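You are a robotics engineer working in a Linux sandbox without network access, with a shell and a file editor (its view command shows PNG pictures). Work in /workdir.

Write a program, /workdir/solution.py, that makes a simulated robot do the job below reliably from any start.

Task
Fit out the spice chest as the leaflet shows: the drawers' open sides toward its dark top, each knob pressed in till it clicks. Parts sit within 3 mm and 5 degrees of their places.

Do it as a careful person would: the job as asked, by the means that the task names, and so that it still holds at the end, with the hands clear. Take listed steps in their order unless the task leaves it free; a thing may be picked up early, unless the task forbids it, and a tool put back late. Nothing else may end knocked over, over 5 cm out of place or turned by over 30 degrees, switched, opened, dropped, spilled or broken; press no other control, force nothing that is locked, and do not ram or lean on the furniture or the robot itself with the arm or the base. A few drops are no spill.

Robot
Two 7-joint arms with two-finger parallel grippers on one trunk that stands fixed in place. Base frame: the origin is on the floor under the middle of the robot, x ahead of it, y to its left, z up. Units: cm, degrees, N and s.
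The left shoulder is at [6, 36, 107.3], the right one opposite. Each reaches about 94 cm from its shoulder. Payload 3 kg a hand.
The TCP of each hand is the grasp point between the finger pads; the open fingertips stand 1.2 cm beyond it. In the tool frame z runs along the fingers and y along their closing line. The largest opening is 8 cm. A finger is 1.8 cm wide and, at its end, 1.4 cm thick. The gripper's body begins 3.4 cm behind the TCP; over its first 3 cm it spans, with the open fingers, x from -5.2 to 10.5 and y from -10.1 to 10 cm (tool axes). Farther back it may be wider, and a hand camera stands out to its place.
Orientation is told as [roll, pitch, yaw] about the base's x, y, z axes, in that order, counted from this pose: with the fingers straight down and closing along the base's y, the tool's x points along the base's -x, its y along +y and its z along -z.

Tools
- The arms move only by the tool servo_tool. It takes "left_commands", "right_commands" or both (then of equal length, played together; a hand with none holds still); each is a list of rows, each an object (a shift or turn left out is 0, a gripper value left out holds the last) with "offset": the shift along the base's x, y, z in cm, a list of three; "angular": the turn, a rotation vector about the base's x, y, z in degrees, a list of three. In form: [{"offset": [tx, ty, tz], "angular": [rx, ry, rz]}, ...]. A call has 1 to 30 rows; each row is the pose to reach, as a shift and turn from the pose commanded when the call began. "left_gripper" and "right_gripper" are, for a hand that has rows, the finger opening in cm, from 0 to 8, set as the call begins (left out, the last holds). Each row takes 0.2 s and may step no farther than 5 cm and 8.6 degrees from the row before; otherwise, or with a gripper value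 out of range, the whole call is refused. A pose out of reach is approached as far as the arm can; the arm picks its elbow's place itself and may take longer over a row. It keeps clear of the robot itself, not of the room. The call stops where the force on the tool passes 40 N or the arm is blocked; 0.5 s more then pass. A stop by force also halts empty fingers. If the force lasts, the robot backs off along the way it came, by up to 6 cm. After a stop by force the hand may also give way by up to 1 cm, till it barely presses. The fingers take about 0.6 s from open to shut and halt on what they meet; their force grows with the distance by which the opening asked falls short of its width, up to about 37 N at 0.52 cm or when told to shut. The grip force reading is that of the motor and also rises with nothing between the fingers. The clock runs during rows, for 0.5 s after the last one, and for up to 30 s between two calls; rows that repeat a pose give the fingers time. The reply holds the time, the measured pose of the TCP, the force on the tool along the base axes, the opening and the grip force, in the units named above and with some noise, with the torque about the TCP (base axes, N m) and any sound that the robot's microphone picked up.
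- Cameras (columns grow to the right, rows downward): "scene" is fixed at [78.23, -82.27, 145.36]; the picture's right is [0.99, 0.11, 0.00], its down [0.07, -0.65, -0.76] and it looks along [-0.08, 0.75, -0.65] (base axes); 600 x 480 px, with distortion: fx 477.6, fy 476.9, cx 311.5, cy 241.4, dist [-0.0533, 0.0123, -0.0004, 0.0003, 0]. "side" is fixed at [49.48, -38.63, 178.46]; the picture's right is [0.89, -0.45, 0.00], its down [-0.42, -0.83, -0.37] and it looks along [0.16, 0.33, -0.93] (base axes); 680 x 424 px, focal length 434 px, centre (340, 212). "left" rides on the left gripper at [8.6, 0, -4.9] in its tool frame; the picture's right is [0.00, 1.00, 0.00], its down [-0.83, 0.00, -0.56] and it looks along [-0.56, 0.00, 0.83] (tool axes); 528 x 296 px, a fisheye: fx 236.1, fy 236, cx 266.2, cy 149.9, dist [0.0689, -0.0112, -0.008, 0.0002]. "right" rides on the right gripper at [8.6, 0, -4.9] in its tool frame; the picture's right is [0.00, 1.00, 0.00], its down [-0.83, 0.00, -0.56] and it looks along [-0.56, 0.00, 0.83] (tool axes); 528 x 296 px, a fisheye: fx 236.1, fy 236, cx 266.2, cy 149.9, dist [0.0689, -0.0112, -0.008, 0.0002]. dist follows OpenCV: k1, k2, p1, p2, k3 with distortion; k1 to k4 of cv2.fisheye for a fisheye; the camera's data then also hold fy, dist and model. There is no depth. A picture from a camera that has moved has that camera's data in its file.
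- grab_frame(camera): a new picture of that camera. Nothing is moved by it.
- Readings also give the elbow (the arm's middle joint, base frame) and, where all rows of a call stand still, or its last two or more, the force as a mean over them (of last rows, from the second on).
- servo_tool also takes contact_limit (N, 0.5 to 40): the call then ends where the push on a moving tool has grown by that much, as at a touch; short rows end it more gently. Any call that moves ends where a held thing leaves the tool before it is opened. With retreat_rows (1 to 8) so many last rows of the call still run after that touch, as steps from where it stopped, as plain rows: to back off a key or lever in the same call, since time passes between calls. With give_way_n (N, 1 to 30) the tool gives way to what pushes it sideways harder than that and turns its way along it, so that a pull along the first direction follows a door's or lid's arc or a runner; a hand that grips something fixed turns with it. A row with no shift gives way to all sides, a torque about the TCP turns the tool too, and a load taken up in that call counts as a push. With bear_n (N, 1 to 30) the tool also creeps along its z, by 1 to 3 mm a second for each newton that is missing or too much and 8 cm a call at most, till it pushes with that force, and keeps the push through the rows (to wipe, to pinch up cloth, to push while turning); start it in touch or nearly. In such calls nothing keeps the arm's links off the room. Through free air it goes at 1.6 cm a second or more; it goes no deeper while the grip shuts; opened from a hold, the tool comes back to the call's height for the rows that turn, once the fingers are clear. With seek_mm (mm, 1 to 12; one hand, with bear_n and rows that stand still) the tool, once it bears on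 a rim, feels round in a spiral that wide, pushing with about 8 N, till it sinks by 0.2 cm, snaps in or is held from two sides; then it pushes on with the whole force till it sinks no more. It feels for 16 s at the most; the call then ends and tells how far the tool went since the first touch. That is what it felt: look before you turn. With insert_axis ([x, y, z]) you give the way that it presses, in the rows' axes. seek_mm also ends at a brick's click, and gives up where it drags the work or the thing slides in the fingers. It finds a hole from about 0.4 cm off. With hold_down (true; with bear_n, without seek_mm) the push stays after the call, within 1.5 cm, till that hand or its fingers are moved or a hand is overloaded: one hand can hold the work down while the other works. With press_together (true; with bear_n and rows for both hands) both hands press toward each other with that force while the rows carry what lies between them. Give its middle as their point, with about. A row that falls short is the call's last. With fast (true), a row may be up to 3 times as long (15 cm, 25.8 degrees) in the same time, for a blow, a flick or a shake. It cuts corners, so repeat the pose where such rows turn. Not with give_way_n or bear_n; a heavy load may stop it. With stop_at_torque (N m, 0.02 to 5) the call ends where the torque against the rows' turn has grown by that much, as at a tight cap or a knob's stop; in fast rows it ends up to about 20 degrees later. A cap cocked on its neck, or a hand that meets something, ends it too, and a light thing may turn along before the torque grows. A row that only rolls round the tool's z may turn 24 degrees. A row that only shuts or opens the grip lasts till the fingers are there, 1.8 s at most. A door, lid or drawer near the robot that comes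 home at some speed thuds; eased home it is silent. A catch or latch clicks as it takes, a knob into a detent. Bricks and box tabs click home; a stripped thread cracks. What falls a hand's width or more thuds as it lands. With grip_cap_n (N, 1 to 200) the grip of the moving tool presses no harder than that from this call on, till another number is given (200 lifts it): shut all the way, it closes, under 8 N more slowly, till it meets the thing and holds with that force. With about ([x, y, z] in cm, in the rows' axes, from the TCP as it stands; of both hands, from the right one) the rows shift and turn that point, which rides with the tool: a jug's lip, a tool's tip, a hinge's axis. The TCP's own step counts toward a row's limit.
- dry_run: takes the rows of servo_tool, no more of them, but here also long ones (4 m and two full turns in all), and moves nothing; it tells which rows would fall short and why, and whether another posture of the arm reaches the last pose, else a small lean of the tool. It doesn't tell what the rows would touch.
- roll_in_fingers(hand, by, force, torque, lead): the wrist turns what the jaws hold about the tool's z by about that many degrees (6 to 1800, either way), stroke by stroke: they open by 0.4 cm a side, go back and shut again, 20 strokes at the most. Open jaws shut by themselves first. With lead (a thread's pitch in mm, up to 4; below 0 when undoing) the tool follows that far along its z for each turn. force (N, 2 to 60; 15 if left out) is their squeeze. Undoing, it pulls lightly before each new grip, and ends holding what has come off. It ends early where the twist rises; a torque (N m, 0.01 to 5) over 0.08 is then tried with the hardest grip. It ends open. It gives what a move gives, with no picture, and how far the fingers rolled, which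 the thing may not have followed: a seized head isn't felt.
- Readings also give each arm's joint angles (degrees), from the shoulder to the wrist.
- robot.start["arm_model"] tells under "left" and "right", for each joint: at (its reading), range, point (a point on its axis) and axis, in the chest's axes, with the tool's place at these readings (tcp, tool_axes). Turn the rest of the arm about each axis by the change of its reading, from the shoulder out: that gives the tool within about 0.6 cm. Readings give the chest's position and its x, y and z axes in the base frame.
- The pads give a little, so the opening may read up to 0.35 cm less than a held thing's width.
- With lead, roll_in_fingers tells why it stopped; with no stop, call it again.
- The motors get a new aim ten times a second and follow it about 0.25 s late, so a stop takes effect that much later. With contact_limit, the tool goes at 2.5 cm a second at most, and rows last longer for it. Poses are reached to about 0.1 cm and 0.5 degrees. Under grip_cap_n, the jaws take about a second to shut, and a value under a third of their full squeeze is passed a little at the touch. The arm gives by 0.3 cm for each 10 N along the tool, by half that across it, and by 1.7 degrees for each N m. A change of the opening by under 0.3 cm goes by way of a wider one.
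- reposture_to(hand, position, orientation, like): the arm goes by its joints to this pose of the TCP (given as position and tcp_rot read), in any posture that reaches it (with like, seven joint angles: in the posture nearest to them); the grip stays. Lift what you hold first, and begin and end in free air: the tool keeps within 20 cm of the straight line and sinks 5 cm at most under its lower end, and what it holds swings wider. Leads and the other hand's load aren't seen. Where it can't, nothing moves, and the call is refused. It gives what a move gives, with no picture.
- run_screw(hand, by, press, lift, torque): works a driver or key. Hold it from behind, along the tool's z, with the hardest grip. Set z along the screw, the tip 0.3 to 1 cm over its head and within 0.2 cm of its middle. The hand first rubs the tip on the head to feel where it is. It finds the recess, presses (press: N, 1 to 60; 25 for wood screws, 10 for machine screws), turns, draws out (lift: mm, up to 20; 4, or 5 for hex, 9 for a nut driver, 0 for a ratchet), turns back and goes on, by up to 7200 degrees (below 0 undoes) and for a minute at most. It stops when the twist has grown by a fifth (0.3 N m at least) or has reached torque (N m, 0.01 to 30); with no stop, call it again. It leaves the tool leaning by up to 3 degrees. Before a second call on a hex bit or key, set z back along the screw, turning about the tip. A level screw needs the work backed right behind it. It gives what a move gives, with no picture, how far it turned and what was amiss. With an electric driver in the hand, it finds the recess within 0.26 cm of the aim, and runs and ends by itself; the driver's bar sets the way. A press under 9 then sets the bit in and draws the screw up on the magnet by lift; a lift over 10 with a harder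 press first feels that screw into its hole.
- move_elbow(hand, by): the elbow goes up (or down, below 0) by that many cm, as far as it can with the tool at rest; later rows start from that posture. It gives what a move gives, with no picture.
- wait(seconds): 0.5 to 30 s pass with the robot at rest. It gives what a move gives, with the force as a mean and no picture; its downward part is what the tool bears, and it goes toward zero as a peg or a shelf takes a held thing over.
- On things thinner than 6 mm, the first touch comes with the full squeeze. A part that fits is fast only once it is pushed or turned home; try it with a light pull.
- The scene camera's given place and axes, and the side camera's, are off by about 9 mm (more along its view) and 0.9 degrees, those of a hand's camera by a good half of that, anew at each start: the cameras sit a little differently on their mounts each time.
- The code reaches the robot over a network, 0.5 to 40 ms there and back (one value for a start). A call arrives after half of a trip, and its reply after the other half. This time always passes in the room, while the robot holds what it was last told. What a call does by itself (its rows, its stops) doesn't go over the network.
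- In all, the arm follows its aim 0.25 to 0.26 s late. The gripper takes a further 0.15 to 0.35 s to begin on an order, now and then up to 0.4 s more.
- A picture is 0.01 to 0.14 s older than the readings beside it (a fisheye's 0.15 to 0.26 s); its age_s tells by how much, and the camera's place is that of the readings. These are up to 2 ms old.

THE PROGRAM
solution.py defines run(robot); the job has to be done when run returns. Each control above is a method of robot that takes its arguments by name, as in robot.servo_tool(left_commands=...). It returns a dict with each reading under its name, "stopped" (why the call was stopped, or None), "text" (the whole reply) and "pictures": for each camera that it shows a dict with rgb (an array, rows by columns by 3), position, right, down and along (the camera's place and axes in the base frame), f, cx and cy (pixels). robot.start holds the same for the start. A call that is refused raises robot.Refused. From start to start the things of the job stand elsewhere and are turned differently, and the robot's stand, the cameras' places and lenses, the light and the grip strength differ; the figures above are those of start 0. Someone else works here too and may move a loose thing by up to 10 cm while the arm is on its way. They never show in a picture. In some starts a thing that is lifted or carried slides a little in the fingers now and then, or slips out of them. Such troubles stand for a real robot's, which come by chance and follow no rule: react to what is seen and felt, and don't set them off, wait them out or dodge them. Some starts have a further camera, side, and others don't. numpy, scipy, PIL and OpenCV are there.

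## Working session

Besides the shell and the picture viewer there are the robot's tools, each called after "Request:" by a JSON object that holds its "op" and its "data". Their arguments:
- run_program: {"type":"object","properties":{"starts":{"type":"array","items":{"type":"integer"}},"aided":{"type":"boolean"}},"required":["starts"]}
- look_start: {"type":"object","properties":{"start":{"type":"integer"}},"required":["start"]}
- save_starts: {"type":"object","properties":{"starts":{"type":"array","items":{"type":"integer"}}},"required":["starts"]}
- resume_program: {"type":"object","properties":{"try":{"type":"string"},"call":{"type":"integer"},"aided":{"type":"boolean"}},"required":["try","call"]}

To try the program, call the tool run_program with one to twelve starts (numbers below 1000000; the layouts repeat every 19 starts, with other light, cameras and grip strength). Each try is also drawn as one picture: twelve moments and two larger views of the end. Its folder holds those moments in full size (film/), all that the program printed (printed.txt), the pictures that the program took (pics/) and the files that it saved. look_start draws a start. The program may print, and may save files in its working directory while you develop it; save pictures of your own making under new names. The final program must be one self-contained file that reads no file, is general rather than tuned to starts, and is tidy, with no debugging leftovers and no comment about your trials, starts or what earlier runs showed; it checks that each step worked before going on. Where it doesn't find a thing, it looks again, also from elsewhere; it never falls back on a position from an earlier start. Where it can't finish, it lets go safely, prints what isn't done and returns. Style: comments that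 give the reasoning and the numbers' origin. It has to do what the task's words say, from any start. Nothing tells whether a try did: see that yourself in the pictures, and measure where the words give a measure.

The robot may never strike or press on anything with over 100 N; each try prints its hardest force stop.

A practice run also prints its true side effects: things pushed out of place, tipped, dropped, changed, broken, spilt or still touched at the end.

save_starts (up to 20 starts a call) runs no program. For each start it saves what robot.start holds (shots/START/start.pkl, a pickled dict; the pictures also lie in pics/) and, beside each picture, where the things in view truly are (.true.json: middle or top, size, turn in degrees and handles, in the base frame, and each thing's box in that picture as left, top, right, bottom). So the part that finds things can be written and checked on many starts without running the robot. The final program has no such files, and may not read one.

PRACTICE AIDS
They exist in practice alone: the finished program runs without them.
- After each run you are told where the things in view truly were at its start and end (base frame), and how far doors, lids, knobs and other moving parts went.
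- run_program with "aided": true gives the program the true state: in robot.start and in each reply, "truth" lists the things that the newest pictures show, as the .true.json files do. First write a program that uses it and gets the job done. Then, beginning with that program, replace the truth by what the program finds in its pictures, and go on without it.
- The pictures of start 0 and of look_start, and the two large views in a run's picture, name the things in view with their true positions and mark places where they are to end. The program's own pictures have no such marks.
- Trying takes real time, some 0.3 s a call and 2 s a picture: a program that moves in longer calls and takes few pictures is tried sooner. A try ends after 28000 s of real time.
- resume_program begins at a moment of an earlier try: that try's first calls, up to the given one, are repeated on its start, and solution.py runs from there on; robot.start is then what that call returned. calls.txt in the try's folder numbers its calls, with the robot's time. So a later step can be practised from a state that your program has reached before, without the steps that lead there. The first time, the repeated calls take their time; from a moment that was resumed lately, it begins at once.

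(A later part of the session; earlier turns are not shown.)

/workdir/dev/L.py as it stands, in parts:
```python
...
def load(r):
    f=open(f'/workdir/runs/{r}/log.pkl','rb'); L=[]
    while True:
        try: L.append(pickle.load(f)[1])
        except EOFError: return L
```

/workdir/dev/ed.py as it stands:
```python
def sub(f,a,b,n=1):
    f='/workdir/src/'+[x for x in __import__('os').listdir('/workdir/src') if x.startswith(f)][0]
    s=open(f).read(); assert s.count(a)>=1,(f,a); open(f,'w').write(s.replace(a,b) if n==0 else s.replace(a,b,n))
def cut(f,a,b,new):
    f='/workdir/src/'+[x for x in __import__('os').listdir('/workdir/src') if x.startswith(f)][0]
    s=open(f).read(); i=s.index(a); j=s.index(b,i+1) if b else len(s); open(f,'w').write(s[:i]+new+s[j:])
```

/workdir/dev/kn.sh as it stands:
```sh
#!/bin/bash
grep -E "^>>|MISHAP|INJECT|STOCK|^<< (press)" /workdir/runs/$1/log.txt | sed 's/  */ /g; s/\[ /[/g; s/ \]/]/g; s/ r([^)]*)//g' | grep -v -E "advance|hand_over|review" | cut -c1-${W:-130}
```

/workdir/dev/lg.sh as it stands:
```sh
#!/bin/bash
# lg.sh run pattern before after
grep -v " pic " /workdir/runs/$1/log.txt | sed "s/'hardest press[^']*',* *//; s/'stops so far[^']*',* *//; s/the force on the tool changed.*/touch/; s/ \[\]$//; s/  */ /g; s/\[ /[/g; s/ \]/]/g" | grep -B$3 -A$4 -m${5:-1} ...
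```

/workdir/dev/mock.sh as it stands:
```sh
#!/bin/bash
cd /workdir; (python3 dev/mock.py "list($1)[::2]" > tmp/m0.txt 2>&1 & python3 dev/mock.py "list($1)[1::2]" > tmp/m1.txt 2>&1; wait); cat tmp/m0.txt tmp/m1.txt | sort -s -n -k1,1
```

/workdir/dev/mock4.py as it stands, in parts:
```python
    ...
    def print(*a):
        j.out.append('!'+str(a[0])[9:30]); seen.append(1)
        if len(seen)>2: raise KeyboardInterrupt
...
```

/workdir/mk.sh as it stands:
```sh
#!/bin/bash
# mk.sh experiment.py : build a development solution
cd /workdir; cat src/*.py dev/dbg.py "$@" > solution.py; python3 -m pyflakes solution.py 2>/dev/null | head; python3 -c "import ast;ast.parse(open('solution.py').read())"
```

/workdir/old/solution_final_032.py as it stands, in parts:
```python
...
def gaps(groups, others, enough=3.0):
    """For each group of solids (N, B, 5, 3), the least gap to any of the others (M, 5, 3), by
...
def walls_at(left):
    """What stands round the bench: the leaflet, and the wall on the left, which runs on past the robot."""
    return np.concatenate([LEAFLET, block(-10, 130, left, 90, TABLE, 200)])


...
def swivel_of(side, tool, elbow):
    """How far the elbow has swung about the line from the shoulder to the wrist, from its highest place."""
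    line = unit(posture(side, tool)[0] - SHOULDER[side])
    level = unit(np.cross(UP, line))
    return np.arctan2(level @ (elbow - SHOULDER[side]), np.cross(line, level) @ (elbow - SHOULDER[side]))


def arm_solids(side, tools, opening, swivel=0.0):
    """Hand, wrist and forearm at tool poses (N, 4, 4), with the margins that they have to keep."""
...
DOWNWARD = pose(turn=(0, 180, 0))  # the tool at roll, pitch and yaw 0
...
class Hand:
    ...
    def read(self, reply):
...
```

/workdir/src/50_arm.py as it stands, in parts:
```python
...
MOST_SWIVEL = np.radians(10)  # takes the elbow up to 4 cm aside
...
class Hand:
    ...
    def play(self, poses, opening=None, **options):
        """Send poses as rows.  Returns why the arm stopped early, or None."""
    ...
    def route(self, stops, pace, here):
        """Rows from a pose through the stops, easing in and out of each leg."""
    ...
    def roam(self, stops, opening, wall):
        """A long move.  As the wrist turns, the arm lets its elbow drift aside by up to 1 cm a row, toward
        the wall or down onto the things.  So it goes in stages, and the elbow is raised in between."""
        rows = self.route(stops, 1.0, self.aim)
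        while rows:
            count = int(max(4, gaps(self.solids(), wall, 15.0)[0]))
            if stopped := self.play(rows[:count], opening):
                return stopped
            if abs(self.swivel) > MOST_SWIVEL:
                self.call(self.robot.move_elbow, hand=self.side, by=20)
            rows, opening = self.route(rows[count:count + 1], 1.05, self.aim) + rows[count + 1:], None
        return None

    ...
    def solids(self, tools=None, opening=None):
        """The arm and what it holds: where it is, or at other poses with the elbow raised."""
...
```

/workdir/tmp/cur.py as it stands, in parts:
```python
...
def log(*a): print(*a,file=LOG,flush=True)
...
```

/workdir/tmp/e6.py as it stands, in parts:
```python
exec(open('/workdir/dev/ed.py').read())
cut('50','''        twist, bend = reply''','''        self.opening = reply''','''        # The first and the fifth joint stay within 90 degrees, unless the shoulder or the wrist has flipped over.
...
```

```bash
cd /workdir; md5sum solution.py old/solution_final_032.py; cat src/*.py | md5sum; ls runs | tail -3; dev/kn.sh 034_start122 | tail -32
```

```text
5e2a471cdcac6b879e053db8304fbdef  solution.py
5e2a471cdcac6b879e053db8304fbdef  old/solution_final_032.py
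5e2a471cdcac6b879e053db8304fbdef  -
032_start129
033_start122
034_start122
<< press right wide drawer@[77.1 -2.2 78.2] = 
>> grasp left knob@[65.7 23.7 74.8] cost 3.9 w 1.8 at [66.53 23.67 75.41] [0. 1. -184.]
>> put_down left [73.46 40. 74.4]
>> grasp left knob@[72. 40. 74.8] cost 8.8 w 1.8 at [70.84 40.01 75.6] [1. -31. -179.]
>> insert left [-3.95 5.4 6.68]
<< press left knob@[67.9 -9. 82.2] = 
>> grasp right knob@[54.7 8.2 75.5] cost 0.4 w 1.8 at [54.67 8.18 76.75] [0. 0. 94.]
>> insert right [-3.95 0. 6.68]
<< press right knob@[73. -7.5 82.2] = 
>> grasp left knob@[70.3 33.5 75.5] cost 0.4 w 1.8 at [70.32 33.51 76.75] [0. -0. -12.]
>> insert left [3.95 0. 6.68]
<< press left knob@[70.6 0.1 82.2] = 
>> grasp left knob@[57. 35.9 75.5] cost 0.4 w 1.8 at [57.04 35.85 76.75] [0. 0. -98.]
>> insert left [3.95 5.4 6.68]
<< press left knob@[65.6 -1.5 82.2] = 
>> uncover knob@[89.7 6.2 75.5]
>> slide case@[71.8 -3.7 78.1] [-1. -12. 0.]
>> grasp left case@[71.8 -3.7 78.1] cost 5.0 w 0.9 at [62.88 -6.37 82.9] [0. 0. -73.]
STOCK c(71.5,-5.7,107) k(89.7,6.2,0)
>> uncover knob@[89.7 6.2 75.5]
>> slide case@[71.5 -5.7 78.1] [-1. -10. 0.]
>> grasp right case@[71.5 -5.7 78.1] cost 4.6 w 3.6 at [79. 3.99 80.78] [4. -14. 197.]
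!! MISHAP grasp the fingers did not get the case [71.54 -5.75 78.08]
STOCK c(71.5,-5.6,107) k(89.7,6.3,0)
>> uncover knob@[89.7 6.3 75.5]
>> slide case@[71.5 -5.6 78.1] [-1. -10. 0.]
>> grasp left case@[71.5 -5.6 78.1] cost 4.6 w 3.6 at [78.99 4. 80.78] [4. -14. -163.]
STOCK c(70.3,-15.6,106) k(89.7,6.3,0)
>> grasp left knob@[89.7 6.3 75.5] cost 8.2 w 1.8 at [89.3 6.49 76.9] [-19. -33. -210.]
>> insert left [0. -5.4 6.68]
<< press left knob@[75.6 -14.1 82.2] = 
>> inspect
```

```bash
cd /workdir && W=230 dev/lg.sh 034_start122 "^<< press left knob" 26 14 1; cat dev/audit.py | head -40
```

```text
#496 713.8 l n0 {'by': 20} [70.95 39.98 89.93] [0.1 30.8 -178.9] F [0.3 -0.4 0.2] o 1.77 ['left hand out of reach, approached as far as the arm can: row 1', 'the left forearm leant on something, up to 10 N']
#497 715.1 l n4 [70.21 33.68 90.07] [13.8 29.9 -149.7] F [-0.8 0.3 0.5] o 1.77 
#498 717.2 l n8 [69.21 18.96 90.05] [36. 8.9 -92.8] F [0.8 1. -0.4] o 1.77 
#499 719.5 l n0 {'by': 20} [69.16 18.98 90.04] [35.7 8.8 -92.8] F [0.2 -0.3 0.4] o 1.77 ['left hand out of reach, approached as far as the arm can: row 1']
#500 723.0 l n15 [67.41 -8.18 89.92] [3.4 -44.5 11.8] F [0.2 -0.2 0.] o 1.77 
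#501 724.5 l n0 {'by': 20} [67.53 -8.13 90.] [3.4 -44.4 11.7] F [1. -0.4 -0.4] o 1.77 ['left hand out of reach, approached as far as the arm can: row 1']
#502 725.6 l n2 [67.42 -9.19 86.4] [-0.2 -45. 16.8] F [0.4 0.3 -0.3] o 1.77 
#503 726.6 l n0 {'by': 20} [67.44 -9.15 86.43] [-0.2 -45. 16.8] F [0. 0.5 0.7] o 1.77 ['left hand out of reach, approached as far as the arm can: row 1']
#504 730.3 r n15 {'gripper': 8.0} [67.22 -32.4 97.96] [7.3 -20.3 91.9] F [-0.6 -0.3 0.] o 7.97 
#505 733.0 r n11 [76.99 -19.6 94.44] [-29.4 -23.7 166.7] F [1.6 -0.1 0.1] o 7.97 
<< watch left [67.33 -9.19 83.58] = True 
<< confirm case@[71.8 -3.7 78.1] = 0.79 moved [-0.06 0.07] 0.0
<< gauge left True = 0.84 hold [-0.02 -0.01 -0.13 0.01 1.8 -0.01] case [-0.09 0.09] 0.0 in case [-4.08 5.39 9.62]
#510 736.7 l n1 [67.31 -9.09 84.57] [0.3 -46.7 16.6] F [0.6 -0.9 0.1] o 1.77 
#512 739.8 l n11 {'t_limit': 2.5} [67.42 -9.13 84.17] [0.3 -46.7 16.5] F [-0.2 0. 0.2] o 1.77 ["stopped in row 8 (left hand): touch
#513 741.8 l n1 {'bear_n': 4, 'seek_mm': 4, 'rt_axis': [0, 0, -1]} [67.37 -9.18 83.58] [0.3 -46.6 16.5] F [0. -0.3 2.1] o 1.77 ['the left tool went since the first touch: [-0.03, -0.01, -0.08]', 'heard: snap', 'stopped in row 1 (l
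<< enter left 0.90 0 = True 
#514 743.3 l n5 {'t_limit': 8} [67.43 -9.17 83.57] [0.2 -46.7 16.6] F [-1.3 1.3 7.1] o 1.77 
<< lower left True = True 
#515 744.9 l n1 {'gripper': 3.3} [67.42 -9.16 83.57] [0.3 -46.7 16.5] F [0.4 0.5 -0.7] o 3.27 
#516 746.2 l n4 [67.42 -9.15 86.14] [0.3 -46.6 16.5] F [0.2 0.4 0.2] o 3.27 
#517 747.3 l n1 {'gripper': 0.0} [67.41 -9.17 86.21] [0.3 -46.6 16.5] F [-0.2 -0.1 -0.2] o 0.0 
#518 748.1 l n1 [67.06 -9.31 87.72] [0.3 -46.6 16.5] F [-0.1 0.5 0.5] o 0.0 
#519 750.0 l n7 {'t_limit': 6} [67.04 -9.22 85.62] [0.3 -46.6 16.5] F [-0.5 0.3 -0.5] o 0.0 
#520 752.6 l n12 {'t_limit': 8} [67.02 -9.24 85.17] [0.3 -46.6 16.5] F [-0.7 0.2 0.5] o 0.0 ["stopped in row 11 (left hand): touch
#521 753.5 l n1 [67.12 -9.07 89.1] [0.3 -46.6 16.5] F [0.5 0.4 0.3] o 0.0 
<< press left knob@[67.9 -9. 82.2] = 
>> advance knob
>> grasp right knob@[54.7 8.2 75.5] cost 0.4 w 1.8 at [54.67 8.18 76.75] [0. 0. 94.]
#522 757.3 l n12 [56.01 37.99 102.87] [-0.3 -0.4 -0.2] F [0.4 -1.1 -0.7] o 0.0 
#523 760.6 r n14 {'gripper': 3.3} [54.72 8.12 83.67] [-0.2 -0.2 94.] F [0.7 -0.5 -0.2] o 3.31 
<< confirm knob@[54.7 8.2 75.5] = 0.81 moved [-0.02 0.07] -0.3
#526 763.0 r n4 [54.75 8.25 79.23] [-0.2 0.2 93.7] F [-0.4 0.1 0.6] o 3.31 
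#528 765.9 r n7 {'t_limit': 5} [54.58 8.21 76.71] [-0.2 0.2 93.7] F [-0.2 -0.2 -0.1] o 3.31 
<< confirm knob@[54.7 8.2 75.5] = 0.57 moved [0.03 -0.04] -0.2
#531 768.3 r n1 {'gripper': 0.0} [54.58 8.21 76.73] [-0.2 0.2 93.7] F [0. 0.1 0.1] o 1.81 
#532 769.8 r n5 [54.62 8.2 79.24] [-0.2 0.2 93.7] F [0. -0.2 -0.5] o 1.81 
>> insert right [-3.95 0. 6.68]
#533 773.4 r n14 [72.91 -7.67 86.47] [-0.1 -0.1 31.9] F [-0.7 0. -1.] o 1.81 
#534 774.4 r n0 {'by': 20} [72.88 -7.62 86.47] [-0.1 -0.1 31.9] F [-0.3 -1.3 -0.3] o 1.81 ['right hand out of reach, approached as far as the arm can: row 1']
<< watch right [72.93 -7.41 83.41] = False 
import sys,glob,re,numpy as np
for r in sorted(glob.glob(f'/workdir/runs/{sys.argv[1]}_start*')):
    t=open(r+'/log.txt').read()
    F=[np.linalg.norm([float(x) for x in m.split()]) for m in re.findall(r' F \[([^\]]*)\]',t)]
    pr=[l for l in t.split('\n') if 'snap' in l]
    print(r.split('/')[-1],'snaps',len(pr),'maxF',round(max(F),1),'leant',t.count('leant'),'blocked',t.count('blocked'),'thud',t.count('thud'),'at end',t.count('at its end'),'retries',len(re.findall(r'<< (?:enter|lower).*= False',t)),'lowgauge',[g for g in re.findall(r'<< gauge.*?= ([\d.]+)',t) if float(g)<.5],re.findall(r'END.*',t)[0])
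```

```bash
cd /workdir && grep -n -E "leant|blocked" runs/0{24,25,26,28,31,34}_start*/log.txt | sed 's/  */ /g; s/\[ /[/g; s/^runs\///; s/log.txt://' | sed "s/'[a-z]* hand out of reach[^']*',* *//" | cut -c1-230; echo; W=260 dev/lg.sh 034_start122 "leant" 34 0 1
```

```text
025_start89/406:#369 566.0 r n4 [80.33 -27.22 81.27] [0. 52.7 179. ] F [-0.2 -0.1 -0.7] o 7.99 ['the right forearm leant on something, up to 22 N', 'stopped in row 4 (right hand): the arm was blocked (forearm on something outside)
025_start89/407:#371 567.8 r n1 [80.66 -27.1 81.56] [-0.5 53.4 178.6] F [-0.6 0.9 0.9] o 7.99 ['the right forearm leant on something, up to 40 N', 'stopped in row 1 (right hand): the arm was blocked (forearm on something outside);
025_start89/408:#373 569.7 r n1 [80.93 -27.03 81.82] [-0.8 54.1 178.3] F [0.2 -0.1 0.3] o 7.99 ['the right forearm leant on something, up to 40 N', 'stopped in row 1 (right hand): the arm was blocked (forearm on something outside)
025_start89/409:#374 570.8 r n13 {'t_limit': 5} [81.2 -26.88 82.21] [-1.5 55.1 177.8] F [-1.7 0.5 0. ] o 7.99 ['the right forearm leant on something, up to 57 N', 'stopped in row 4 (right hand): the arm was blocked (forearm on som
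025_start89/412:#377 573.0 r n3 [81.05 -26.97 86.89] [-1.1 54.6 178. ] F [1. 0.2 -1.2] o 7.99 ['the right forearm leant on something, up to 6 N']
034_start122/536:#495 712.4 l n4 [70.97 39.82 90.06] [0. 30.8 -179. ] F [-0.3 0.7 -0.1] o 1.77 ELBOW [26.15, 42.59, 132.05] ['the left forearm leant on something, up to 11 N']
034_start122/537:#496 713.8 l n0 {'by': 20} [70.95 39.98 89.93] [0.1 30.8 -178.9] F [0.3 -0.4 0.2] o 1.77 ['the left forearm leant on something, up to 10 N']

#456 663.2 l n4 [71.04 40.02 80.78] [0.2 -0.7 -0.3] F [0.5 -0.2 0.8] o 1.74 
#457 664.2 l n0 {'by': 20} [71.07 40.01 80.74] [0. -0.8 -0.3] F [0.7 -0.1 0.6] o 1.74 ['left hand out of reach, approached as far as the arm can: row 1']
#458 665.3 l n2 [70.95 40.06 77.22] [0.1 -0.9 -0.3] F [0. -0.4 -0.3] o 1.74 
#459 666.1 l n0 {'by': 20} [70.93 40.06 77.23] [0.1 -0.8 -0.3] F [1.1 -0.3 0.5] o 1.74 ['left hand out of reach, approached as far as the arm can: row 1']
#460 669.9 r n15 {'gripper': 8.0} [75.48 6.93 89.1] [17.5 -12.4 21.7] F [-0.6 -0.3 -0.3] o 7.97 
#461 670.7 r n0 {'by': 20} [75.47 6.93 89.1] [17.5 -12.4 21.6] F [0.4 -0.5 -1.2] o 7.97 ['right hand out of reach, approached as far as the arm can: row 1']
#462 674.2 r n15 [73.84 16.25 91.09] [-29.4 -23.5 126.6] F [0.7 -0.2 0.4] o 7.97 
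#463 675.6 r n0 {'by': 20} [73.81 16.3 91.13] [-29.3 -23.7 126.5] F [-0.5 -0.2 0.6] o 7.97 ['right hand out of reach, approached as far as the arm can: row 1']
<< watch left [71.06 40. 75.33] = True 
<< gauge left True = 0.90 hold [0.16 -0.02 -0.22 0. 0.13 -0.] case [0. 0.] 0.0 in case [41.55 -13.72 2.51]
#468 678.5 l n1 [71.09 40.09 75.52] [-0.1 -1.3 0.2] F [-0.2 0.3 1.1] o 1.74 
#470 680.3 l n1 [71.13 40.08 75.59] [-0.1 -1.1 0.] F [0.5 -0.7 -1.] o 1.74 
#472 683.1 l n15 {'t_limit': 2.5} [71.23 40.05 75.23] [0. -1.1 0.] F [-0.3 -0.7 -0.2] o 1.74 ["stopped in row 7 (left hand): touch
#473 684.0 l n1 {'gripper': 3.2} [71.23 40.06 75.23] [0. -1.1 0.] F [0. -0.4 0.4] o 3.24 
#474 686.0 l n7 [71.23 40. 82.26] [-0.1 -1.1 0.] F [-0.3 0.8 -0.3] o 3.24 
<< confirm knob@[72. 40. 74.8] = 0.65 moved [-0. 0.07] 1.4
>> advance knob
>> grasp left knob@[72. 40. 74.8] cost 8.8 w 1.8 at [70.84 40.01 75.6] [1. -31. -179.]
#477 688.5 l n4 {'gripper': 3.3} [71.16 40.03 82.31] [2.1 -4.6 -23.5] F [0.8 -0.2 -0.3] o 3.24 
#478 689.8 l n4 [71.15 40.02 82.36] [7.5 -6.1 -49.9] F [-0.1 0.1 0.1] o 3.24 
#479 691.1 l n4 [71.1 39.89 82.44] [13.7 -2.9 -76.4] F [0.2 0.1 0.5] o 3.24 
#480 692.5 l n4 [71.04 40. 82.34] [17.9 4.4 -102.] F [-0.5 0.1 -1.5] o 3.24 
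#481 693.8 l n4 [70.92 39.94 82.45] [17.7 14.6 -126.7] F [-0.1 -0.8 -0.3] o 3.24 
#482 695.1 l n4 [70.88 40.04 82.57] [11.5 25. -153.] F [-0.1 -0.2 -0.1] o 3.24 
#483 696.4 l n4 [70.84 40.01 82.61] [0. 30.9 -178.6] F [0.4 1. -1.6] o 3.24 
<< confirm knob@[72. 40. 74.8] = 0.65 moved [0. -0.07] -0.4
#486 699.0 l n4 [70.91 39.89 78.13] [0.1 30.8 -179.] F [-0.8 -0.1 0.5] o 3.24 
#488 702.1 l n7 {'t_limit': 5} [70.81 39.98 75.61] [0.1 30.8 -179.] F [-0.2 0. -1.2] o 3.24 
<< confirm knob@[72. 40. 74.8] = 0.55 moved [0.04 0.03] -0.2
#491 704.2 l n1 {'gripper': 0.0} [70.81 39.99 75.62] [0.1 30.9 -179.] F [0.7 -0.4 -0.6] o 1.77 
#492 705.8 l n5 [70.8 39.99 78.11] [0.1 30.9 -178.9] F [0.8 -0.2 -0.3] o 1.77 
>> insert left [-3.95 5.4 6.68]
#493 709.3 r n15 [59.32 -31.97 99.6] [6.4 -7.9 32.4] F [0.2 -0.2 0.2] o 7.97 
#494 711.0 r n6 [54.07 -50.07 103.02] [-0.2 0.2 -0.4] F [-0.2 0.1 -0.4] o 7.97 
#495 712.4 l n4 [70.97 39.82 90.06] [0. 30.8 -179.] F [-0.3 0.7 -0.1] o 1.77 ELBOW [26.15, 42.59, 132.05] ['the left forearm leant on something, up to 11 N']
```

```bash
cd /workdir && cat dev/dbg.py; python3 dev/audit.py 026; python3 dev/audit.py 031;  python3 dev/audit.py 034
```

```text
# ---- development helpers
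import pickle, time, traceback, os, resource
np.set_printoptions(precision=2,suppress=True,linewidth=200,legacy='1.25')
LOG=open('log.txt','w')
def log(*a): print(*a,file=LOG,flush=True)
KIND={'spice chest case':'case','one-groove shelf':'lower shelf','two-groove shelf':'upper shelf','divider':'divider','small drawer':'small drawer','wide drawer':'wide drawer','drawer knob':'knob','knob rack':'rack','shelf rest':'rest'}
class Spy:
    def __init__(s,r): s.r=r; s.start=r.start; s.Refused=r.Refused; s.last=r.start; s.n=0; s.np=0; s.f=open('log.pkl','wb'); s.truth=[]
    def __getattr__(s,name):
        def f(**k):
            out=getattr(s.r,name)(**k); s.n+=1
            if name=='grab_frame':
                p={a:b for a,b in out['pictures'][k['camera']].items() if a!='rgb'}; s.truth=out.get('truth',[])
                s.dump('pic',dict(n=s.n,i=s.np,side=k['camera'],read={a:b for a,b in s.last.items() if a not in('pictures','truth')},pic=p,truth=s.truth,state=state()))
                log(f'#{s.n} pic {s.np}',k['camera']); s.np+=1
            elif name=='dry_run': log(f'#{s.n} dry',out['text'][:300])
            else:
                s.last=out
                hs=[h for h in('left','right') if h+'_commands' in k or k.get('hand')==h]; k={a:b for a,b in k.items() if a!='hand'}
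                ex=[l[:150] for l in out['text'].split('\n') if not l.startswith(('hardest','stops so','left_','right_','chest','time','left joints','right joints'))]
                for h in hs:
                    log(f"#{s.n} {out['time']:.1f} {h[0]} n{len(k.get(h+'_commands',[]))}",{a[-7:]:(round(b,1) if isinstance(b,float) else b) for a,b in k.items() if 'commands' not in a} or '',np.array(out[h+'_position']),np.array(out[h+'_tcp_rot']),'F',np.array(out[h+'_force']),'o',out[h+'_opening'],*(['ELBOW',out['left_elbow']] if out['left_elbow'][1]>42 else []),ex or '')
            return out
        return f
    def dump(s,*a): pickle.dump(a,s.f); s.f.flush()
JOB=SPY=None
def state():
    if JOB is None: return None
    return dict(things=[(t.kind,t.pose.copy(),t.lost,t.signs.copy(),t.place if t.host else None) for t in JOB.things],drawn=JOB.drawn.copy(),front=JOB.front,walls=JOB.walls,
      hands={h.side:dict(mount=h.camera.mount.copy(),bench=h.camera.bench,held=JOB.things.index(h.held) if h.held else None,hold=h.hold,width=h.width) for h in JOB.hands})
def six(T): return np.r_[T[:3,3],turn_between(np.eye(4),T)]
def brief(a):
    if isinstance(a,Thing): return f'{a.kind}@{a.middle.round(1)}'
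    if isinstance(a,Hand): return a.side
    if isinstance(a,Plan): return f'{a.hand.side} {brief(a.thing)} cost {a.cost:.1f} w {a.width:.1f} at {(a.thing.pose@a.pick)[:3,3]} {tool_angles(a.hand.side,a.thing.pose@a.pick).round()}'
    if isinstance(a,np.ndarray): return str(a[:3,3]) if a.shape==(4,4) else str(a) if a.size<7 else ''
    if isinstance(a,(float,np.floating)): return f'{a:.2f}'
    if isinstance(a,(bool,np.bool_,int,str)): return str(a)
    return ''
def trace(cls,name,before=False):
    f=getattr(cls,name)
    def g(s,*a,**k):
        if before: log('>>',name,*map(brief,a))
        p=a[0].pose if a and isinstance(a[0],Thing) else None
        h=a[0].hold if name=='gauge' else None; c=s.case.pose
        try: r=f(s,*a,**k)
        except Mishap as m:
            if not hasattr(m,'told'): m.told=1; log('!! MISHAP',name,m,m.place)
            raise
        x=''
        if p is not None: x=f'moved {(a[0].pose-p)[:2,3]} {wrapped(yaw_of(a[0].pose)-yaw_of(p)):.1f}'
        if h is not None:
            t=a[0].held; d=np.r_[to_world(a[0].hold,t.centre)-to_world(h,t.centre),turn_between(h,a[0].hold)]
            x=f'hold {d} case {(s.case.pose-c)[:2,3]} {wrapped(yaw_of(s.case.pose)-yaw_of(c)):.1f} in case {six(inverse(s.case.pose)@t.pose)[:3]}'
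        if not before or r is not None: log('<<',name,*([] if before else map(brief,a)),'=',brief(r),x)
        return r
    setattr(cls,name,g)
for n in ('hand_over','grasp','insert','put_down','review','slide','fetch','uncover','drag','advance','inspect'): trace(Job,n,True)
for n in ('confirm','gauge','press','watch','enter','lower'): trace(Job,n)
def stock(tag):
    log('STOCK',tag,*[f"{''.join(w[0] for w in t.kind.split())}{'?' if t.lost else ''}({t.middle[0]:.1f},{t.middle[1]:.1f},{yaw_of(t.pose):.0f}{'' if tilt_of(t.pose)<1 else ',t%d'%tilt_of(t.pose)}){t.signs.round() if t.signs.any() else ''}" for t in JOB.standing])
_tf=Job.tell_faces
def tf(s,v): _tf(s,v); stock('')
Job.tell_faces=tf
def run(robot):
    global JOB,SPY
    SPY=Spy(robot); JOB=Job(SPY)
    try: prepare(JOB); JOB.work()
    except Exception: log(traceback.format_exc()); print('CRASH',traceback.format_exc()[-300:])
    try: JOB.finish()
    except Exception: log(traceback.format_exc()); print('CRASH',traceback.format_exc()[-300:])
    log('END',[t.kind for t in JOB.all(*STEPS) if not t.host],'cpu',round(time.process_time()),'MB',resource.getrusage(0).ru_maxrss//1024)
START=int(os.getcwd().split('start')[-1])
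def prepare(j): pass
def restore(j,run,pic):
    f=open(f'/workdir/runs/{run}/log.pkl','rb')
    while True:
        k,p=pickle.load(f)
        if k=='pic' and p['i']==pic: break
    st=p['state']; j.front,j.walls,j.drawn=st['front'],walls_at(st['walls'][1,3,1]-st['walls'][1,4,1]),st['drawn']
    for t,(k,T,lost,signs,place) in zip(j.things,st['things']):
        t.pose,t.lost,t.signs,t.place=T,lost,signs,place; t.host=j.case if place is not None else None; t.home=place is not None
    for h in j.hands:
        d=st['hands'][h.side]; h.camera.mount[:]=d['mount']; h.camera.bench=d['bench']; h.hold,h.width=d['hold'],d['width']; h.held=None if d['held'] is None else j.things[d['held']]
026_start100 snaps 5 maxF 6.5 leant 0 blocked 0 thud 1 at end 0 retries 0 lowgauge [] END [] cpu 145 MB 308
026_start101 snaps 5 maxF 6.7 leant 0 blocked 0 thud 0 at end 0 retries 0 lowgauge [] END [] cpu 126 MB 308
026_start102 snaps 5 maxF 7.3 leant 0 blocked 0 thud 0 at end 0 retries 0 lowgauge [] END [] cpu 154 MB 308
026_start103 snaps 5 maxF 8.3 leant 0 blocked 0 thud 0 at end 0 retries 0 lowgauge [] END [] cpu 111 MB 308
026_start105 snaps 5 maxF 7.8 leant 0 blocked 0 thud 0 at end 0 retries 0 lowgauge [] END [] cpu 101 MB 307
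026_start106 snaps 5 maxF 3.2 leant 0 blocked 0 thud 0 at end 0 retries 0 lowgauge [] END [] cpu 114 MB 308
026_start107 snaps 5 maxF 8.4 leant 0 blocked 0 thud 0 at end 0 retries 0 lowgauge [] END [] cpu 110 MB 308
026_start108 snaps 5 maxF 7.7 leant 0 blocked 0 thud 0 at end 0 retries 0 lowgauge [] END [] cpu 122 MB 308
026_start98 snaps 5 maxF 7.5 leant 0 blocked 0 thud 0 at end 0 retries 0 lowgauge [] END [] cpu 157 MB 304
026_start99 snaps 5 maxF 7.4 leant 0 blocked 0 thud 1 at end 0 retries 0 lowgauge [] END [] cpu 120 MB 307
031_start109 snaps 5 maxF 6.4 leant 0 blocked 0 thud 0 at end 0 retries 0 lowgauge [] END [] cpu 104 MB 307
034_start122 snaps 5 maxF 7.3 leant 2 blocked 0 thud 0 at end 0 retries 0 lowgauge [] END [] cpu 101 MB 307
```

```bash
cd /workdir && cat > tmp/w.py <<'EOF'
import pickle,glob,sys,numpy as np
for r in sorted(glob.glob('/workdir/runs/02[456]_start*'))+['/workdir/runs/031_start109','/workdir/runs/034_start122']:
    try: f=open(r+'/log.pkl','rb')
    except Exception: continue
    st=None; el=[]
    while True:
        try: k,p=pickle.load(f)
        except Exception: break
        st=p['state']; el.append(p['read']['left_elbow'][1])
    n=int(r.split('start')[-1]); w=st['walls']
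    mx=[float(l.split('ELBOW [')[1].split(',')[1]) for l in open(r+'/log.txt') if 'ELBOW' in l]
    print(r.split('/')[-1],'layout',n%19,'wall',round(float(w[1,3,1]-w[1,4,1]),1),'front',round(st['front'],1),'max elbow y',max(mx+el))
EOF
python3 tmp/w.py | sort -k3,3n; grep -n -A22 "^def bench_edges" src/*.py | cut -d- -f2- | cut -c1-150
```

```text
025_start95 layout 0 wall 53.3 front 53.8 max elbow y 38.98
024_start77 layout 1 wall 57.5 front 54.6 max elbow y 39.95
025_start96 layout 1 wall 57.7 front 54.6 max elbow y 39.87
024_start78 layout 2 wall 55.9 front 54.6 max elbow y 39.37
025_start97 layout 2 wall 56.5 front 53.8 max elbow y 39.38
024_start79 layout 3 wall 67.7 front 59.2 max elbow y 42.33
026_start98 layout 3 wall 67.1 front 59.8 max elbow y 51.38
024_start80 layout 4 wall 51.9 front 54.8 max elbow y 39.48
026_start99 layout 4 wall 52.3 front 54.2 max elbow y 39.15
024_start81 layout 5 wall 57.1 front 54.6 max elbow y 39.33
026_start100 layout 5 wall 57.1 front 54.4 max elbow y 39.81
024_start82 layout 6 wall 56.9 front 54.4 max elbow y 39.21
026_start101 layout 6 wall 58.5 front 54.0 max elbow y 39.67
024_start83 layout 7 wall 57.9 front 54.4 max elbow y 39.4
026_start102 layout 7 wall 57.5 front 54.2 max elbow y 39.28
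024_start84 layout 8 wall 52.7 front 54.4 max elbow y 40.17
026_start103 layout 8 wall 53.1 front 54.2 max elbow y 39.02
034_start122 layout 8 wall 52.7 front 54.8 max elbow y 42.59
024_start86 layout 10 wall 66.9 front 54.6 max elbow y 40.86
026_start105 layout 10 wall 68.1 front 54.4 max elbow y 39.13
024_start87 layout 11 wall 58.7 front 53.8 max elbow y 40.75
026_start106 layout 11 wall 57.7 front 54.6 max elbow y 39.56
025_start88 layout 12 wall 61.9 front 54.6 max elbow y 39.79
026_start107 layout 12 wall 61.5 front 54.6 max elbow y 38.72
025_start89 layout 13 wall 58.1 front 54.4 max elbow y 39.12
026_start108 layout 13 wall 57.7 front 53.8 max elbow y 39.37
025_start90 layout 14 wall 56.5 front 54.6 max elbow y 38.65
031_start109 layout 14 wall 56.9 front 54.8 max elbow y 39.34
025_start91 layout 15 wall 57.9 front 55.0 max elbow y 38.92
025_start92 layout 16 wall 52.1 front 54.6 max elbow y 38.81
025_start93 layout 17 wall 57.3 front 54.2 max elbow y 43.26
025_start94 layout 18 wall 66.5 front 54.2 max elbow y 39.84
src/40_find.py:117:def bench_edges(views):
118-    """The x of the bench's front edge and the y of its left end: where bare blue ends."""
119-    plane = Slice(views, np.array([[44.0, -30.0], [90.0, 78.0]]), TABLE)
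120-    bare = (plane.wood < 0.3) & (plane.seen > 0.1)
121-    return plane.grid[bare.mean(axis=1) > 0.15, 0, 0].min(), plane.grid[0, bare.mean(axis=0) > 0.15, 1].max()
122-
123-
124-def views_of(place, views, within=42):
125-    return [view for view in views if np.linalg.norm(view.eye - place) < within]
126-
127-
128-def around(place, distance):
129-    return np.clip([place[:2] - distance, place[:2] + distance], BENCH[0] - 2, BENCH[1] + 2)
130-
131-
132-def paint(thing, views, scene):
133-    """The share of the thing's faces that have the right colour in the views."""
134-    good = count = 0
135-    for view in views:
136-        points, darker = thing.shape.faces(to_local(thing.pose, view.eye))
137-        points = to_world(thing.pose, points)
138-        pixels = view.pixels(points)
139-        shows = view.covers(points, pixels)
```

```bash
cd /workdir && grep ELBOW runs/034_start122/log.txt | sed 's/  */ /g; s/\[ /[/g' | sed "s/'[a-z]* hand out of reach[^']*',* *//" | cut -c1-200; python3 - <<'EOF'
import cv2
a=cv2.imread('/workdir/runs/033_start122/pics/554_scene.png'); b=cv2.imread('/workdir/runs/033_start122/pics/555_side.png')
h=480; b=cv2.resize(b,(int(b.shape[1]*h/b.shape[0]),h)); a=cv2.resize(a,(int(a.shape[1]*h/a.shape[0]),h))
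import numpy as np; cv2.imwrite('/workdir/tmp/a.png',np.hstack([a,b]))
EOF
```

```text
#495 712.4 l n4 [70.97 39.82 90.06] [0. 30.8 -179. ] F [-0.3 0.7 -0.1] o 1.77 ELBOW [26.15, 42.59, 132.05] ['the left forearm leant on something, up to 11 N']
```

View /workdir/tmp/a.png

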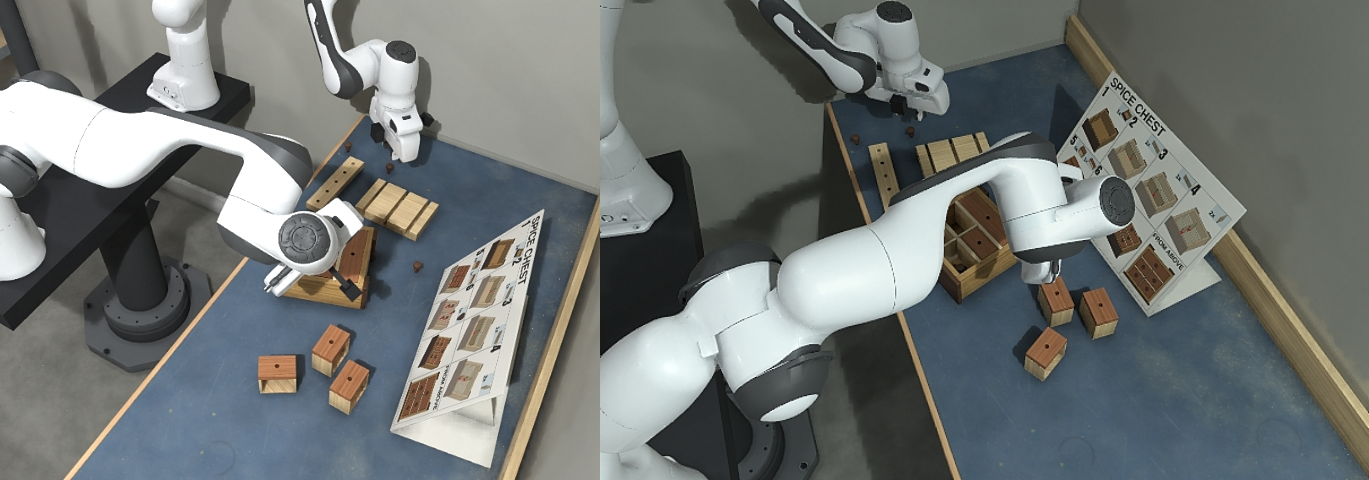

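```bash
cd /workdir && cat > tmp/w2.py <<'EOF'
import pickle,glob,sys,numpy as np
exec(open('/workdir/old/solution_final_032.py').read())
np.set_printoptions(precision=1,suppress=True)
def T(p,r):
    t=np.eye(4); t[:3,:3]=Rotation.from_euler('xyz',r,degrees=True).as_matrix(); t[:3,3]=p; return t@DOWNWARD
def g(tool,el,wall):
    sw=swivel_of('left',tool,np.array(el)); W=walls_at(wall)[1:]
    return round(np.degrees(sw),1), [round(float(gaps(arm_solids('left',tool[None],3.0,s),W,15.0)[0]),1) for s in (sw,0.0)]
print('034 touch',g(T([70.97,39.82,90.06],[0,30.8,-179]),[26.15,42.59,132.05],52.7))
print('033 replay',g(T([70.25,32.66,83.06],[0.4,1.1,-130]),[31.16,42.8,127.49],52.7))
for r in ('034_start122','026_start99','025_start92','025_start95'):
    f=open(f'/workdir/runs/{r}/log.pkl','rb'); out=[]
    while True:
        try: k,p=pickle.load(f)
        except Exception: break
        d=p['read']; w=p['state']['walls']; wall=float(w[1,3,1]-w[1,4,1])
        sw,(a,b)=g(T(d['left_position'],d['left_tcp_rot']),d['left_elbow'],wall)
        if a<4 and p['state']['front']: out.append((p['n'],sw,a,b,d['left_elbow'][1],d['left_position'][1]))
    print(r,len(out)); seen=set()
    for o in out:
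        if o[1:4] not in seen: print('  ',*o); seen.add(o[1:4])
EOF
python3 tmp/w2.py
```

```text
034 touch (np.float64(11.3), [-2.2, 2.3])
033 replay (np.float64(20.6), [-4.2, 7.6])
034_start122 11
   465 -11.2 2.0 2.0 33.43 40.05
   476 -10.5 2.1 2.1 33.57 40.01
   485 5.5 1.2 2.1 40.16 40.0
   490 -0.2 2.1 2.1 37.84 39.99
   580 4.2 3.0 5.5 38.02 35.83
   585 5.4 1.7 5.4 38.64 35.85
   633 2.2 3.9 3.9 37.31 38.14
   651 2.9 3.8 3.8 37.63 38.32
   724 3.7 3.6 4.2 38.03 37.85
026_start99 22
   193 11.9 2.7 9.0 37.15 27.87
   198 12.0 2.9 9.4 36.74 27.8
   262 1.6 3.7 3.7 36.99 37.95
   370 1.8 3.7 3.7 37.11 38.02
   375 2.1 3.7 3.7 37.24 38.05
   385 1.7 3.7 3.7 37.05 38.04
   388 2.5 3.7 3.7 37.45 38.04
   411 1.6 3.6 3.6 37.01 38.07
   466 1.5 3.7 3.7 36.94 38.04
   472 1.5 3.6 3.6 36.94 38.05
   554 -8.0 3.7 3.7 33.1 37.39
   578 -10.2 2.2 2.2 35.1 38.92
   583 -8.2 2.1 2.1 35.69 39.09
025_start92 8
   73 2.3 3.7 3.7 37.3 37.84
   93 2.5 3.7 3.7 37.4 37.84
   101 1.7 3.7 3.7 37.04 37.84
025_start95 12
   83 4.7 3.6 4.7 38.51 37.96
   159 -11.0 2.7 2.7 32.36 40.02
   168 -9.2 2.7 2.7 33.0 39.99
   171 -9.7 2.8 2.8 32.75 39.9
   186 -9.1 2.8 2.8 33.03 39.9
   223 10.9 2.9 7.5 38.07 31.14
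   417 -2.5 2.6 2.6 36.17 40.11
   422 -2.9 2.7 2.7 36.25 40.0
```

```bash
cd /workdir && cat > tmp/e.py <<'EOF'
exec(open('dev/ed.py').read())
sub('50',"""        rows = self.route(stops, 1.0, self.aim)
        while rows:
            count = int(max(4, gaps(self.solids(), wall, 15.0)[0]))
            if stopped := self.play(rows[:count], opening):
                return stopped
            if abs(self.swivel) > MOST_SWIVEL:
""","""        def drift(within):
            \"\"\"How much of the gap to the wall the elbow has used up, where that gap is under `within`.\"\"\"
            return max(0, (gaps(self.solids([self.tool]), wall, within) - gaps(self.solids(), wall, within))[0])

        rows = self.route(stops, 1.0, self.aim)
        while rows:
            room = gaps(self.solids(rows[:15]), wall, 20.0) - drift(20.0)
            count = max(2, np.argmin(np.r_[room > 1 + np.arange(len(room)), False]))
            if stopped := self.play(rows[:count], opening):
                return stopped
            if abs(self.swivel) > MOST_SWIVEL or drift(5.0) > 0.7:
""")
EOF
python3 tmp/e.py; sed -n '/def roam/,/return None/p' src/50_arm.py; ./mk.sh; timeout 500 dev/mock.sh "range(19)" 2>&1 | cut -c1-40
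```

```text
    def roam(self, stops, opening, wall):
        """A long move.  As the wrist turns, the arm lets its elbow drift aside by up to 1 cm a row, toward
        the wall or down onto the things.  So it goes in stages, and the elbow is raised in between."""
        def drift(within):
            """How much of the gap to the wall the elbow has used up, where that gap is under `within`."""
            return max(0, (gaps(self.solids([self.tool]), wall, within) - gaps(self.solids(), wall, within))[0])

        rows = self.route(stops, 1.0, self.aim)
        while rows:
            room = gaps(self.solids(rows[:15]), wall, 20.0) - drift(20.0)
            count = max(2, np.argmin(np.r_[room > 1 + np.arange(len(room)), False]))
            if stopped := self.play(rows[:count], opening):
                return stopped
            if abs(self.swivel) > MOST_SWIVEL or drift(5.0) > 0.7:
                self.call(self.robot.move_elbow, hand=self.side, by=20)
            rows, opening = self.route(rows[count:count + 1], 1.05, self.aim) + rows[count + 1:], None
        return None
0 OK cpu25 t484 n244 Rsd >[70,-42] Lsd >
1 OK cpu24 t425 n213 Lc ~case[-5,0] Lus 
2 OK cpu15 t450 n228 Rwd >[62,-22] Lc ~c
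3 OK cpu20 t503 n244 Rsd >[78,-38] Rk23°
4 OK cpu15 t429 n210 Lus ~rest[-5,1] Lls
5 OK cpu17 t453 n225 Rk22°(4.1) >[60,-34
6 OK cpu16 t491 n241 Rk >[66,-34] nw Lk 
7 OK cpu15 t409 n207 Lc ~case[-4,-2] Lus
8 OK cpu14 t457 n233 Lus ~rest[-3,0] Lls
9 OK cpu17 t491 n235 Rsd >[62,-36] Rsd >
10 OK cpu14 t451 n221 Rwd >[66,-44] Lc ~
11 OK cpu18 t470 n241 Lk8° >[60,46] nw L
12 OK cpu14 t473 n230 Rk23°(4.6) >[60,-2
13 OK cpu14 t466 n224 Rwd >[62,-30] Lc ~
14 OK cpu18 t401 n201 Lus ~rest[-3,0] Ll
15 OK cpu15 t522 n257 Lk >[70,42] nw Rk3
16 OK cpu13 t448 n236 Rsd >[80,-48] nw L
17 OK cpu14 t497 n249 Lk23°(4.3) >[76,42
18 OK cpu14 t451 n217 Rwd >[62,-24] Rsd 
```

```bash
cd /workdir && sed -i "s/out\['left_elbow'\]\[1\]>42/out['left_elbow'][1]>39.5/" dev/dbg.py && ./mk.sh
```

```text
(no output)
```

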